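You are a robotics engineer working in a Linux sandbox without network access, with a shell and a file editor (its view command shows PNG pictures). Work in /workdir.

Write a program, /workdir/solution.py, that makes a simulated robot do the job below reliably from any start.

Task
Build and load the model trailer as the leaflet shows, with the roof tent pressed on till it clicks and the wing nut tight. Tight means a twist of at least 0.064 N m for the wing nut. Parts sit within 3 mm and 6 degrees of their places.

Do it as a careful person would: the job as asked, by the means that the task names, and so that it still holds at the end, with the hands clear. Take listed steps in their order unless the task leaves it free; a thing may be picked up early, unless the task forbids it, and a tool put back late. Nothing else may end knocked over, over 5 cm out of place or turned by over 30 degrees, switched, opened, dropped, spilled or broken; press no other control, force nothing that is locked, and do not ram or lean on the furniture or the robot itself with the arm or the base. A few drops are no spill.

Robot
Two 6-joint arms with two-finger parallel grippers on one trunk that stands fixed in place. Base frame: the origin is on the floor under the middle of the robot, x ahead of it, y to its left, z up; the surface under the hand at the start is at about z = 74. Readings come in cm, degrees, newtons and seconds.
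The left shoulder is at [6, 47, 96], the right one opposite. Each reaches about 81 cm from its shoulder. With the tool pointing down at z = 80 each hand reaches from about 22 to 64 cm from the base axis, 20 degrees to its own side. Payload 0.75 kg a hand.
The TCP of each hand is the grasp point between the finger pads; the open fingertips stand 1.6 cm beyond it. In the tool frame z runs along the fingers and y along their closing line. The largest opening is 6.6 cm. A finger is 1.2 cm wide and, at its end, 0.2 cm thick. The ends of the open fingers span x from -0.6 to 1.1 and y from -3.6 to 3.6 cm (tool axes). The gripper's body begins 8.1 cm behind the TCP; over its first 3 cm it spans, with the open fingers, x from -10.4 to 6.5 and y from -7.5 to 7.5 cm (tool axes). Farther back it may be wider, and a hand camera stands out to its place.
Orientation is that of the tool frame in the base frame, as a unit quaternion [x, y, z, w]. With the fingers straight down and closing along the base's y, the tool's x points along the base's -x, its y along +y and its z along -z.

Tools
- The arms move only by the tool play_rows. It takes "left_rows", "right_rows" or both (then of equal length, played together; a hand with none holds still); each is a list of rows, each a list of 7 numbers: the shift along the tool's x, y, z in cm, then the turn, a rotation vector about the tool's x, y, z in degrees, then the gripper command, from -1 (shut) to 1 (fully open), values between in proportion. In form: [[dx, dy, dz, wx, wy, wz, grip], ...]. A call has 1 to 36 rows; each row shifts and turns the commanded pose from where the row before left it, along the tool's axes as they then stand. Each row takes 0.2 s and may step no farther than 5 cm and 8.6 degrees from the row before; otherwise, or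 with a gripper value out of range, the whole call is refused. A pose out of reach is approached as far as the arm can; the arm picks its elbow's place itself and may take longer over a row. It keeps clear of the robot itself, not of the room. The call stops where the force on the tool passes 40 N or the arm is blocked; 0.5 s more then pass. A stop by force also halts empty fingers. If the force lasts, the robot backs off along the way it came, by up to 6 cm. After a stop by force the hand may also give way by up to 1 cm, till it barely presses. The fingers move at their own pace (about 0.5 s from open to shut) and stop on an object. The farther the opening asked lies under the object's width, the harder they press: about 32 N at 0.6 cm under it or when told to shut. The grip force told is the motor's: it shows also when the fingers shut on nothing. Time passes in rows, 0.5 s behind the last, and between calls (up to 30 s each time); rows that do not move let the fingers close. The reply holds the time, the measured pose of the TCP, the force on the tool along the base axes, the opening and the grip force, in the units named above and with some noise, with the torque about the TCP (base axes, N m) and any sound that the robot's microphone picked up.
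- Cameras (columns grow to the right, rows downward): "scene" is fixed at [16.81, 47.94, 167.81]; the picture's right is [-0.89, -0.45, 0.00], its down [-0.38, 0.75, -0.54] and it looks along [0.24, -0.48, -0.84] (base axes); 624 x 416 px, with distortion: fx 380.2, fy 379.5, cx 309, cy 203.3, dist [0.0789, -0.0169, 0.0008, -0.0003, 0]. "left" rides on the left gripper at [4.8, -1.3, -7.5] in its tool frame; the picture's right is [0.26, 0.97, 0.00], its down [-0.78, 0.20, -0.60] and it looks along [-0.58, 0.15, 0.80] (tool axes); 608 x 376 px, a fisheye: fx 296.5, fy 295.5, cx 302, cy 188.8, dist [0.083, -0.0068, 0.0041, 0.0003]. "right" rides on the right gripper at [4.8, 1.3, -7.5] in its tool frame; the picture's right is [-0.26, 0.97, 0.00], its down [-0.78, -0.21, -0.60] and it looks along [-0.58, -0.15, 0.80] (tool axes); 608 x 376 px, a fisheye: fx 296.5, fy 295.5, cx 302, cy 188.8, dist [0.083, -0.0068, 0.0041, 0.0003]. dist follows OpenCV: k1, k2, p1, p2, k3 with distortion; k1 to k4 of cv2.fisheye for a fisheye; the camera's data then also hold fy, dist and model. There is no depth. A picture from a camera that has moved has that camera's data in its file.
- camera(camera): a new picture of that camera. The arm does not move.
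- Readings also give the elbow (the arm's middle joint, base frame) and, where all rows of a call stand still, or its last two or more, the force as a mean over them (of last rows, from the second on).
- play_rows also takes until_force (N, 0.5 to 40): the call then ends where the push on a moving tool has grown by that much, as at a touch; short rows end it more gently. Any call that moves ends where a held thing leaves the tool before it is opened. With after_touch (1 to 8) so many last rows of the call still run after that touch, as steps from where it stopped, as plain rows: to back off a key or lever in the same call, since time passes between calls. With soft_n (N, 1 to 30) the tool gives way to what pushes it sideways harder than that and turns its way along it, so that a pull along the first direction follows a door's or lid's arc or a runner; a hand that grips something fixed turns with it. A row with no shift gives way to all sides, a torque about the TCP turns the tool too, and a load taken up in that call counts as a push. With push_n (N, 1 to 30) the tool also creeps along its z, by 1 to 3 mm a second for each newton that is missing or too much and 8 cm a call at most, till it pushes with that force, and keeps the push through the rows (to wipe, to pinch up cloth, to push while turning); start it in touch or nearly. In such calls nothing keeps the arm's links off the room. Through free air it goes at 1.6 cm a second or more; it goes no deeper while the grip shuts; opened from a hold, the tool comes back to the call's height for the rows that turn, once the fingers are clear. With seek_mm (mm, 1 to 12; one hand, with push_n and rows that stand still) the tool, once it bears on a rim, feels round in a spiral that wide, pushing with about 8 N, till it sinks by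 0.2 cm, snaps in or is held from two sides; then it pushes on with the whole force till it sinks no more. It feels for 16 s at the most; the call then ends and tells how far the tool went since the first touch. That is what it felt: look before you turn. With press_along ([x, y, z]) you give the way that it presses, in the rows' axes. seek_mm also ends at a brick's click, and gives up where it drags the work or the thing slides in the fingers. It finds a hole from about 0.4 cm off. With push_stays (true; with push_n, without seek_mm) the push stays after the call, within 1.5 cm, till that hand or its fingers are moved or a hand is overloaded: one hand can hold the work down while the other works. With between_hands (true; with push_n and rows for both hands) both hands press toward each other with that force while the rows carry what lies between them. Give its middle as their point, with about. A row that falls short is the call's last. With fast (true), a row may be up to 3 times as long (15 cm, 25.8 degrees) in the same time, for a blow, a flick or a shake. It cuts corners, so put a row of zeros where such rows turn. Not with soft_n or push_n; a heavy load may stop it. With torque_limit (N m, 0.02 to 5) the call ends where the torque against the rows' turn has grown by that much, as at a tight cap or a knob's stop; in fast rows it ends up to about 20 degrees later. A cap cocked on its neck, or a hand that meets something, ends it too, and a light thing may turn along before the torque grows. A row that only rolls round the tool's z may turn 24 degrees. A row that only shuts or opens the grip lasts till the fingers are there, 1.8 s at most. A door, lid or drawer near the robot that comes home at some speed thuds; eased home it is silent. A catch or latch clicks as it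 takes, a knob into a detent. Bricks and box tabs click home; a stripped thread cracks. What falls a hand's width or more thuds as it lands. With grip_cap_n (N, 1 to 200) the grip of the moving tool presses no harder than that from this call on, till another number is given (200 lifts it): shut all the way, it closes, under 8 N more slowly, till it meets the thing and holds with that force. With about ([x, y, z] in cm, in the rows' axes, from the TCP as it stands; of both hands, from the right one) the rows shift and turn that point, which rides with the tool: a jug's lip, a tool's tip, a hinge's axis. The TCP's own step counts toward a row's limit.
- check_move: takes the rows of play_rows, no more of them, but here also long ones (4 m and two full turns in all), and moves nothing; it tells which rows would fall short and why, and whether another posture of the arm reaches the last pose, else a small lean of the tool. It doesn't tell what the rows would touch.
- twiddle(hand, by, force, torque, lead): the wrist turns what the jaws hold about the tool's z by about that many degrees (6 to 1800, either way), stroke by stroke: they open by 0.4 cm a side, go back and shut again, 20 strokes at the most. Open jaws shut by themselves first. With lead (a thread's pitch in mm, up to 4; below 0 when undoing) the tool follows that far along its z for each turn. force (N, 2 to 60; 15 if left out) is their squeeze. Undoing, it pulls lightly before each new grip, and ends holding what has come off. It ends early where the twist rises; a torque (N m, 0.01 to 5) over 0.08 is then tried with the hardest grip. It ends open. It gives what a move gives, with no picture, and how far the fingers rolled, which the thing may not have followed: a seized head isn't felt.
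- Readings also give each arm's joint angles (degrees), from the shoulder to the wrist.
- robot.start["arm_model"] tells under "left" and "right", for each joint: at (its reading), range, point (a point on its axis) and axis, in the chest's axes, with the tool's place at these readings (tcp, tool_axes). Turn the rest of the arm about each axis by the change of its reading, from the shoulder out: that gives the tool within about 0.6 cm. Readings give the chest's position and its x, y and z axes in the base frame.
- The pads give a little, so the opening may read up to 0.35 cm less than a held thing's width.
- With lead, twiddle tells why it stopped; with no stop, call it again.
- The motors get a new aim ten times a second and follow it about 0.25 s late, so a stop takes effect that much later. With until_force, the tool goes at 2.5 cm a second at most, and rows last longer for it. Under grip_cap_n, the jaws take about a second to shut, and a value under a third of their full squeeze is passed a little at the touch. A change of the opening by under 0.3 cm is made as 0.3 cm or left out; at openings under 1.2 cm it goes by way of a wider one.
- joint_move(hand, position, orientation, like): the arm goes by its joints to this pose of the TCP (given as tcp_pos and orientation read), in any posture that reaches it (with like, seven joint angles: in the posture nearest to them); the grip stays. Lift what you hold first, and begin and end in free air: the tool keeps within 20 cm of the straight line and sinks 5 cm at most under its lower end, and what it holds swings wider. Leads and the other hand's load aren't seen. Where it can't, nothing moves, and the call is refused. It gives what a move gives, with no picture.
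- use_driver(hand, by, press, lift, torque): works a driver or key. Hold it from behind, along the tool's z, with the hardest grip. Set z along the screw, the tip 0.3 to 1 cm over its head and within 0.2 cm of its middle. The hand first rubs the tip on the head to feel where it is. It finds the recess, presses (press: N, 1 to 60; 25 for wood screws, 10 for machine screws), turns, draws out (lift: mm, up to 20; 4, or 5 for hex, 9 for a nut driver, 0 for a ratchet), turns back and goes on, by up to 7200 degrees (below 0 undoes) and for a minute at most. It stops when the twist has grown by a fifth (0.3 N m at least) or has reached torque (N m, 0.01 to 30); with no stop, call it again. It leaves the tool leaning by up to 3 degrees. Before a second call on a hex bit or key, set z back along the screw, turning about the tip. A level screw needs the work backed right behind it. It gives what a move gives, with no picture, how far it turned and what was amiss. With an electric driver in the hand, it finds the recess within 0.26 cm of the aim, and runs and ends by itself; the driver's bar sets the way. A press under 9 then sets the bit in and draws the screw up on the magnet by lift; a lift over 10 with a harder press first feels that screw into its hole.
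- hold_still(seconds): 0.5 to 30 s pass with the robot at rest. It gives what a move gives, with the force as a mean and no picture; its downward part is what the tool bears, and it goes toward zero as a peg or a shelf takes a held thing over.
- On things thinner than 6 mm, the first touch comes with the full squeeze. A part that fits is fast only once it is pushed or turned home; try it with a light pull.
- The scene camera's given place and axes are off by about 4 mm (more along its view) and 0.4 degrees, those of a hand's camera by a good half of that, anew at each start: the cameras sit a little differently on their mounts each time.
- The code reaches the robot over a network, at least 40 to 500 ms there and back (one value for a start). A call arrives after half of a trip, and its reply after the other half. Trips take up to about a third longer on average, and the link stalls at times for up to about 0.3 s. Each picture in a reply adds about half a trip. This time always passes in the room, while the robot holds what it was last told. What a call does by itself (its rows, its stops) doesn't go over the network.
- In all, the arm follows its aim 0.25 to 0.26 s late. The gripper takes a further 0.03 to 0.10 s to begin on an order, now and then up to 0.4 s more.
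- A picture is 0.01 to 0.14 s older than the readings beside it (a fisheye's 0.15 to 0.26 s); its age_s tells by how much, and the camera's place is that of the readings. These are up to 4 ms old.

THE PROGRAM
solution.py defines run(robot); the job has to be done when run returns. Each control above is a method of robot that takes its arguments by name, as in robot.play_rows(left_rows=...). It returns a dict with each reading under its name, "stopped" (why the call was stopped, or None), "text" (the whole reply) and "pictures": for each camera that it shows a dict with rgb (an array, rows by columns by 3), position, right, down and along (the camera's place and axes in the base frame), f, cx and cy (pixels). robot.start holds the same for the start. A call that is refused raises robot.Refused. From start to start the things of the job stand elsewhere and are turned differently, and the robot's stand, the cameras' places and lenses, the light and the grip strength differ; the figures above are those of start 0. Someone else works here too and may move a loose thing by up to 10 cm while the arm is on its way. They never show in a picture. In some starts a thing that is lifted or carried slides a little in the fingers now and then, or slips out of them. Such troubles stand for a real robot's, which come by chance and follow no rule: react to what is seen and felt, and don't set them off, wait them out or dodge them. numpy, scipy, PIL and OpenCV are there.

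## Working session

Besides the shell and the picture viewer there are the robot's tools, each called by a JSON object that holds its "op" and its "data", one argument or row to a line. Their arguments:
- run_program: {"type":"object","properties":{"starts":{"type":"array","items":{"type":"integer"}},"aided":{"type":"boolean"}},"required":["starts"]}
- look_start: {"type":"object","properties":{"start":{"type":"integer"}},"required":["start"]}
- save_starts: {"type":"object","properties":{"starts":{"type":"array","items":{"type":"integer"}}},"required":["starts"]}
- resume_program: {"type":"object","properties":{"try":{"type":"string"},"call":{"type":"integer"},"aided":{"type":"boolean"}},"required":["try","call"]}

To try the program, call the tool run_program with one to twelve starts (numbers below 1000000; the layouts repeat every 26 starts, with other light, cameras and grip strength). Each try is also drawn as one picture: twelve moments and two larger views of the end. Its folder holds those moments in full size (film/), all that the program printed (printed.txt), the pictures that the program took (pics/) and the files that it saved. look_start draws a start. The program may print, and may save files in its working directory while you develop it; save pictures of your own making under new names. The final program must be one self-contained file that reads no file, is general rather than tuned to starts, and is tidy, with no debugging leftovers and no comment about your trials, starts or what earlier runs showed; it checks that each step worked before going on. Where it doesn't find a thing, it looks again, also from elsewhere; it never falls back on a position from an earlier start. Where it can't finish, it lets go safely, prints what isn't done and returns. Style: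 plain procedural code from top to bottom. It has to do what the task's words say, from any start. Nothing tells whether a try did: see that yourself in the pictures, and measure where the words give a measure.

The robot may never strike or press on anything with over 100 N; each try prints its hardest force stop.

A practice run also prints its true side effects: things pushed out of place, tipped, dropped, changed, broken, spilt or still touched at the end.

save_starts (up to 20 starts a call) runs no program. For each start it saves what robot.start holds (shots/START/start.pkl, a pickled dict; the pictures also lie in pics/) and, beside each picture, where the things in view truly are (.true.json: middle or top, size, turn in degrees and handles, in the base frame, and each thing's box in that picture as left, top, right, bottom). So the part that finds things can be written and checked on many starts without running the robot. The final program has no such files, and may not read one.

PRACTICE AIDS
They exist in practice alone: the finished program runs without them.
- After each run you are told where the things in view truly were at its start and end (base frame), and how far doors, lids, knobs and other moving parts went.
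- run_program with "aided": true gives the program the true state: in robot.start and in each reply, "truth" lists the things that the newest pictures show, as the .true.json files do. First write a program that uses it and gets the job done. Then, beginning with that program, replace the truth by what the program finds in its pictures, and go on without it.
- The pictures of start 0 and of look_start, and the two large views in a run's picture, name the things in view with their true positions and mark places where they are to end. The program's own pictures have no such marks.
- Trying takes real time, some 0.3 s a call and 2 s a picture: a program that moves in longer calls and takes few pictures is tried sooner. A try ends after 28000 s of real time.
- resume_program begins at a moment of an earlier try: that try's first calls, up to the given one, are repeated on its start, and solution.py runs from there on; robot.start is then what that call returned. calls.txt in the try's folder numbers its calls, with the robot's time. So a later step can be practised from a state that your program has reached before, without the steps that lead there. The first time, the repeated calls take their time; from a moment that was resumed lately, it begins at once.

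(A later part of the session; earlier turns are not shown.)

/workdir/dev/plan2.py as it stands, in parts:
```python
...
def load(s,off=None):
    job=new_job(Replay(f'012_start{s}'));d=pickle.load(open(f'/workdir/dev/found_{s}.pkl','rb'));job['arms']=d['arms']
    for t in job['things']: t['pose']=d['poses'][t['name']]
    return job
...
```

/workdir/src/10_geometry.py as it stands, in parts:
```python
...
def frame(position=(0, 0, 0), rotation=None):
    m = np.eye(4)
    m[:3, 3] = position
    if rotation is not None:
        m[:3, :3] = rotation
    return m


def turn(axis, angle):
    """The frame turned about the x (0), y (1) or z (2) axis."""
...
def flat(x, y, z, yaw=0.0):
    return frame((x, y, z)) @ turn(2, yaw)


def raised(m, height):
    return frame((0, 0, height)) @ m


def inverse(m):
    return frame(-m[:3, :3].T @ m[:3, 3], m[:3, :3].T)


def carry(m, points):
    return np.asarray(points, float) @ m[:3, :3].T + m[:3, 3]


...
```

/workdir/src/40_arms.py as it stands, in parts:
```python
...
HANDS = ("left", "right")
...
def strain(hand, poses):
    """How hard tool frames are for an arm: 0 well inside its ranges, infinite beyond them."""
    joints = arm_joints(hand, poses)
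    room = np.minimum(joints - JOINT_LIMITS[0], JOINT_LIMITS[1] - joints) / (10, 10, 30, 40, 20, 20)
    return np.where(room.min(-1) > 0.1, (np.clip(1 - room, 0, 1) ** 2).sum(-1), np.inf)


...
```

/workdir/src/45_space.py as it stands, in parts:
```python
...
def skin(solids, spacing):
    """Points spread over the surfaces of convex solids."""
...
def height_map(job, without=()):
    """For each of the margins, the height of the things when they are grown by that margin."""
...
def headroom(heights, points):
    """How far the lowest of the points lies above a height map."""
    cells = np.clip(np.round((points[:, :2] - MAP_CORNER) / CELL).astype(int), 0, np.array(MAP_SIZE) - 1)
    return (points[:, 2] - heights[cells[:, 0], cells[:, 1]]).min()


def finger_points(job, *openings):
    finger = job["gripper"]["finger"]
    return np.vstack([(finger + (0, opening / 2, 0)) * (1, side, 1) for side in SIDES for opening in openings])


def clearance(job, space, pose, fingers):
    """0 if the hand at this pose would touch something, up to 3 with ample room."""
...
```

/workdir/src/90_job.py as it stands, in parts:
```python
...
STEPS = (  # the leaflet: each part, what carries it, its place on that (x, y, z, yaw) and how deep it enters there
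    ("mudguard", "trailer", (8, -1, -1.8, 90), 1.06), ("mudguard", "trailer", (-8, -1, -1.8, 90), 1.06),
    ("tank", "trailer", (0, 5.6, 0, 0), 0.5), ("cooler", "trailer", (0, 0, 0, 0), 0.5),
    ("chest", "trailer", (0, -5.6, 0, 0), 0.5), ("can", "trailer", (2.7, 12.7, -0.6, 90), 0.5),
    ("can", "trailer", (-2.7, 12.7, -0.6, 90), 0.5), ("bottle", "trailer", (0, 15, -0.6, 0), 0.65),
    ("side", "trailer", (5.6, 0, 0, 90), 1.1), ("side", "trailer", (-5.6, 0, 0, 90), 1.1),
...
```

```bash
cd /workdir/dev; cat > plan3.py <<'E'
from plan2 import *
job=load(1);tr=job['trailer'];B0=job['board']['pose'];T0=tr['pose']
tabs=[];done=set()
for kind,base,pl,depth in STEPS:
    b=[t for t in job['things'] if t['kind']==base][0];place=b['pose']@flat(*pl)
    part=[t for t in job['things'] if t['kind']==kind and t['name'] not in done][0]
    g=part['grasps'];space=height_map(job,[part['name']]);goal=raised(place,LET_GO.get(kind,0))
    tools=goal@g['poses'];ok=(tools[:,2,2]<-.55)&(abs(tools[:,2,1])<.4)
    if kind=='nut': ok&=tools[:,2,2]<-.9
    c=np.array([CRAMPED[clearance(job,space,t,finger_points(job,min(6.6,w+.4)))] for t,w in zip(tools[ok],g['widths'][ok])])
    lean=np.degrees(np.arccos(-tools[ok][:,2,2]))
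    c=c+g['costs'][ok]+(lean/(45 if kind!='nut' else 12))**2*2;k=np.isfinite(c)
    tabs.append((kind,inverse(T0)@tools[ok][k],c[k],lean[k]));part['pose']=place;done.add(part['name'])
job=load(1);tr=job['trailer'];space=height_map(job,['trailer 1']+[t['name'] for t in job['things'][2:] if t['kind'] not in('side','end','hoop','rack')])
pts=skin(tr['shape']['solids'],.6)
cands=[(dx,dy,yaw) for dx in np.arange(-8,1,1.) for dy in np.arange(-5,1.1,1.) for yaw in range(-45,26,5)]
cands=[c for c in cands if headroom(space[2],carry(frame((*c[:2],.75))@T0@turn(2,c[2]),pts))>0];print(len(cands))
def costs(T,detail=False):
    out=[]
    for kind,tools,c,lean in tabs:
        w=T@tools;hs=['right'] if kind in('side','end','hoop','rack','tent','nut') else HANDS
        tot=np.array([c+strain(h,w)+strain(h,raised(w,3)) for h in hs]);i=np.unravel_index(tot.argmin(),tot.shape)
        out.append(f'{kind[:3]} {hs[i[0]][0].upper()}{lean[i[1]]:.0f} {tot.min():.1f}' if detail else tot.min())
    return out
for off in [(0,-5),(0,0),(0,5),(5,-5),(5,0),(5,5),(10,5)]:
    T=frame((off[0],off[1]-5,0))@T0
    C=np.array([costs(frame((*c[:2],0))@T@turn(2,c[2])) for c in cands]);tot=np.minimum(C,20).sum(1)
    print(off,'as is',f'{np.minimum(costs(T),20).sum():.0f}','max',f'{max(costs(T)):.1f}','best',[(*map(int,cands[k]),round(float(tot[k]))) for k in np.argsort(tot)[:4]])
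    c=cands[tot.argmin()];print('    ',' | '.join(costs(frame((*c[:2],0))@T@turn(2,c[2]),True)))
    k=min([k for k in range(len(cands)) if cands[k][2]==0],key=lambda k:tot[k]);print('    no turn',cands[k],round(tot[k]),C[k].max().round(1),' mud best',cands[C[:,:2].sum(1).argmin()],C[:,:2].sum(1).min().round(1),'rest best',cands[np.minimum(C[:,2:],20).sum(1).argmin()],np.minimum(C[:,2:],20).sum(1).min().round(1))
E
time python3 plan3.py | sed 's/np.float64//g'
```

```text
433
(0, -5) as is 9 max 1.5 best [(-7, -1, 25, 6), (-6, -2, 20, 6), (-7, -1, 20, 6), (-7, 0, 25, 6)]
     mud R0 1.0 | mud R0 1.0 | tan R0 0.0 | coo R0 0.4 | che R0 0.3 | can R0 0.0 | can R0 0.0 | bot R0 0.3 | sid R0 0.0 | sid R0 0.0 | end R0 1.3 | end R0 0.3 | hoo R0 0.0 | hoo R0 0.0 | rac R0 0.5 | whe R0 0.0 | ten R0 0.3 | nut R0 0.3
    no turn ((-6.0), (-3.0), 0) 6 1.3  mud best ((-7.0), (-3.0), -45) 2.0 rest best ((-7.0), (-1.0), 20) 3.7
(0, 0) as is 13 max 2.1 best [(-7, -1, 20, 6), (-7, -1, 25, 6), (-7, 0, 20, 6), (-6, -2, 15, 6)]
     mud R10 1.2 | mud R0 1.0 | tan R0 0.0 | coo R0 0.4 | che R0 0.3 | can L10 0.1 | can R0 0.0 | bot L0 0.3 | sid R0 0.0 | sid R0 0.0 | end R0 1.3 | end R0 0.3 | hoo R0 0.0 | hoo R0 0.0 | rac R0 0.5 | whe R0 0.0 | ten R0 0.3 | nut R0 0.3
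    no turn ((-6.0), (-3.0), 0) 7 1.3  mud best ((-7.0), (-3.0), -45) 2.0 rest best ((-7.0), (-1.0), 25) 3.9
(0, 5) as is 34 max inf best [(-6, -3, 5, 7), (-6, -3, 0, 7), (-6, -2, 10, 7), (-6, -2, 5, 7)]
     mud R15 1.3 | mud R0 1.0 | tan R5 0.0 | coo R0 0.4 | che R0 0.3 | can L10 0.2 | can L5 0.0 | bot L0 0.3 | sid R10 0.1 | sid R0 0.0 | end R10 1.6 | end R0 0.3 | hoo R15 0.4 | hoo R0 0.0 | rac R0 0.5 | whe R0 0.0 | ten R5 0.4 | nut R0 0.3
    no turn ((-6.0), (-3.0), 0) 7 1.7  mud best ((-7.0), (-3.0), -45) 2.0 rest best ((-7.0), (-1.0), 20) 4.6
(5, -5) as is 33 max inf best [(-6, -3, 5, 7), (-6, -3, 0, 7), (-6, -2, 10, 7), (-6, -2, 5, 7)]
     mud R10 1.2 | mud R0 1.0 | tan R0 0.0 | coo R0 0.4 | che R0 0.3 | can R15 0.3 | can R0 0.0 | bot R10 0.5 | sid R5 0.0 | sid R0 0.0 | end R5 1.3 | end R0 0.3 | hoo R5 0.0 | hoo R0 0.0 | rac R0 0.5 | whe R0 0.0 | ten R0 0.3 | nut R0 0.3
    no turn ((-6.0), (-3.0), 0) 7 1.3  mud best ((-7.0), (-3.0), -45) 2.0 rest best ((-7.0), (-1.0), 25) 4.1
(5, 0) as is 42 max inf best [(-6, -3, 5, 9), (-6, -3, 0, 9), (-6, -2, 10, 10), (-6, -2, 5, 10)]
     mud R20 1.7 | mud R0 1.0 | tan R5 0.0 | coo R0 0.4 | che R0 0.3 | can R25 0.8 | can R15 0.2 | bot R20 0.8 | sid R15 0.3 | sid R0 0.0 | end R10 1.5 | end R0 0.3 | hoo R15 0.3 | hoo R0 0.0 | rac R0 0.5 | whe R0 0.0 | ten R10 0.4 | nut R0 0.3
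    no turn ((-6.0), (-3.0), 0) 9 1.6  mud best ((-7.0), (-3.0), -45) 2.0 rest best ((-7.0), (-1.0), 20) 5.8
(5, 5) as is 64 max inf best [(-6, -3, 5, 12), (-6, -3, 0, 12), (-6, -2, 0, 13), (-6, -2, 5, 13)]
     mud R35 2.7 | mud R0 1.0 | tan R15 0.3 | coo R5 0.5 | che R0 0.3 | can L20 0.6 | can L10 0.2 | bot L15 0.8 | sid R20 0.8 | sid R0 0.0 | end R20 1.9 | end R0 0.3 | hoo R15 0.8 | hoo R0 0.0 | rac R0 0.5 | whe R5 0.0 | ten R20 0.8 | nut R0 0.4
    no turn ((-6.0), (-3.0), 0) 12 2.2  mud best ((-7.0), (-3.0), -45) 2.0 rest best ((-6.0), (-3.0), 5) 8.3
(10, 5) as is 145 max inf best [(-6, -2, -15, 40), (-6, -3, 5, 41), (-6, -1, -15, 41), (-6, -2, -10, 41)]
     mud R35 2.5 | mud R0 1.0 | tan R30 1.5 | coo R20 0.8 | che R5 0.4 | can L40 1.9 | can L25 0.8 | bot L50 3.9 | sid R20 0.9 | sid R10 0.1 | end R10 inf | end R0 0.3 | hoo R30 2.3 | hoo R0 0.0 | rac R10 0.7 | whe R10 0.1 | ten R30 1.4 | nut R5 1.5
    no turn ((-6.0), (-3.0), 0) 57 inf  mud best ((-7.0), (-3.0), -45) 2.3 rest best ((-6.0), (-3.0), 5) 19.8
real	0m39.416s
user	0m39.680s
sys	0m0.433s
```

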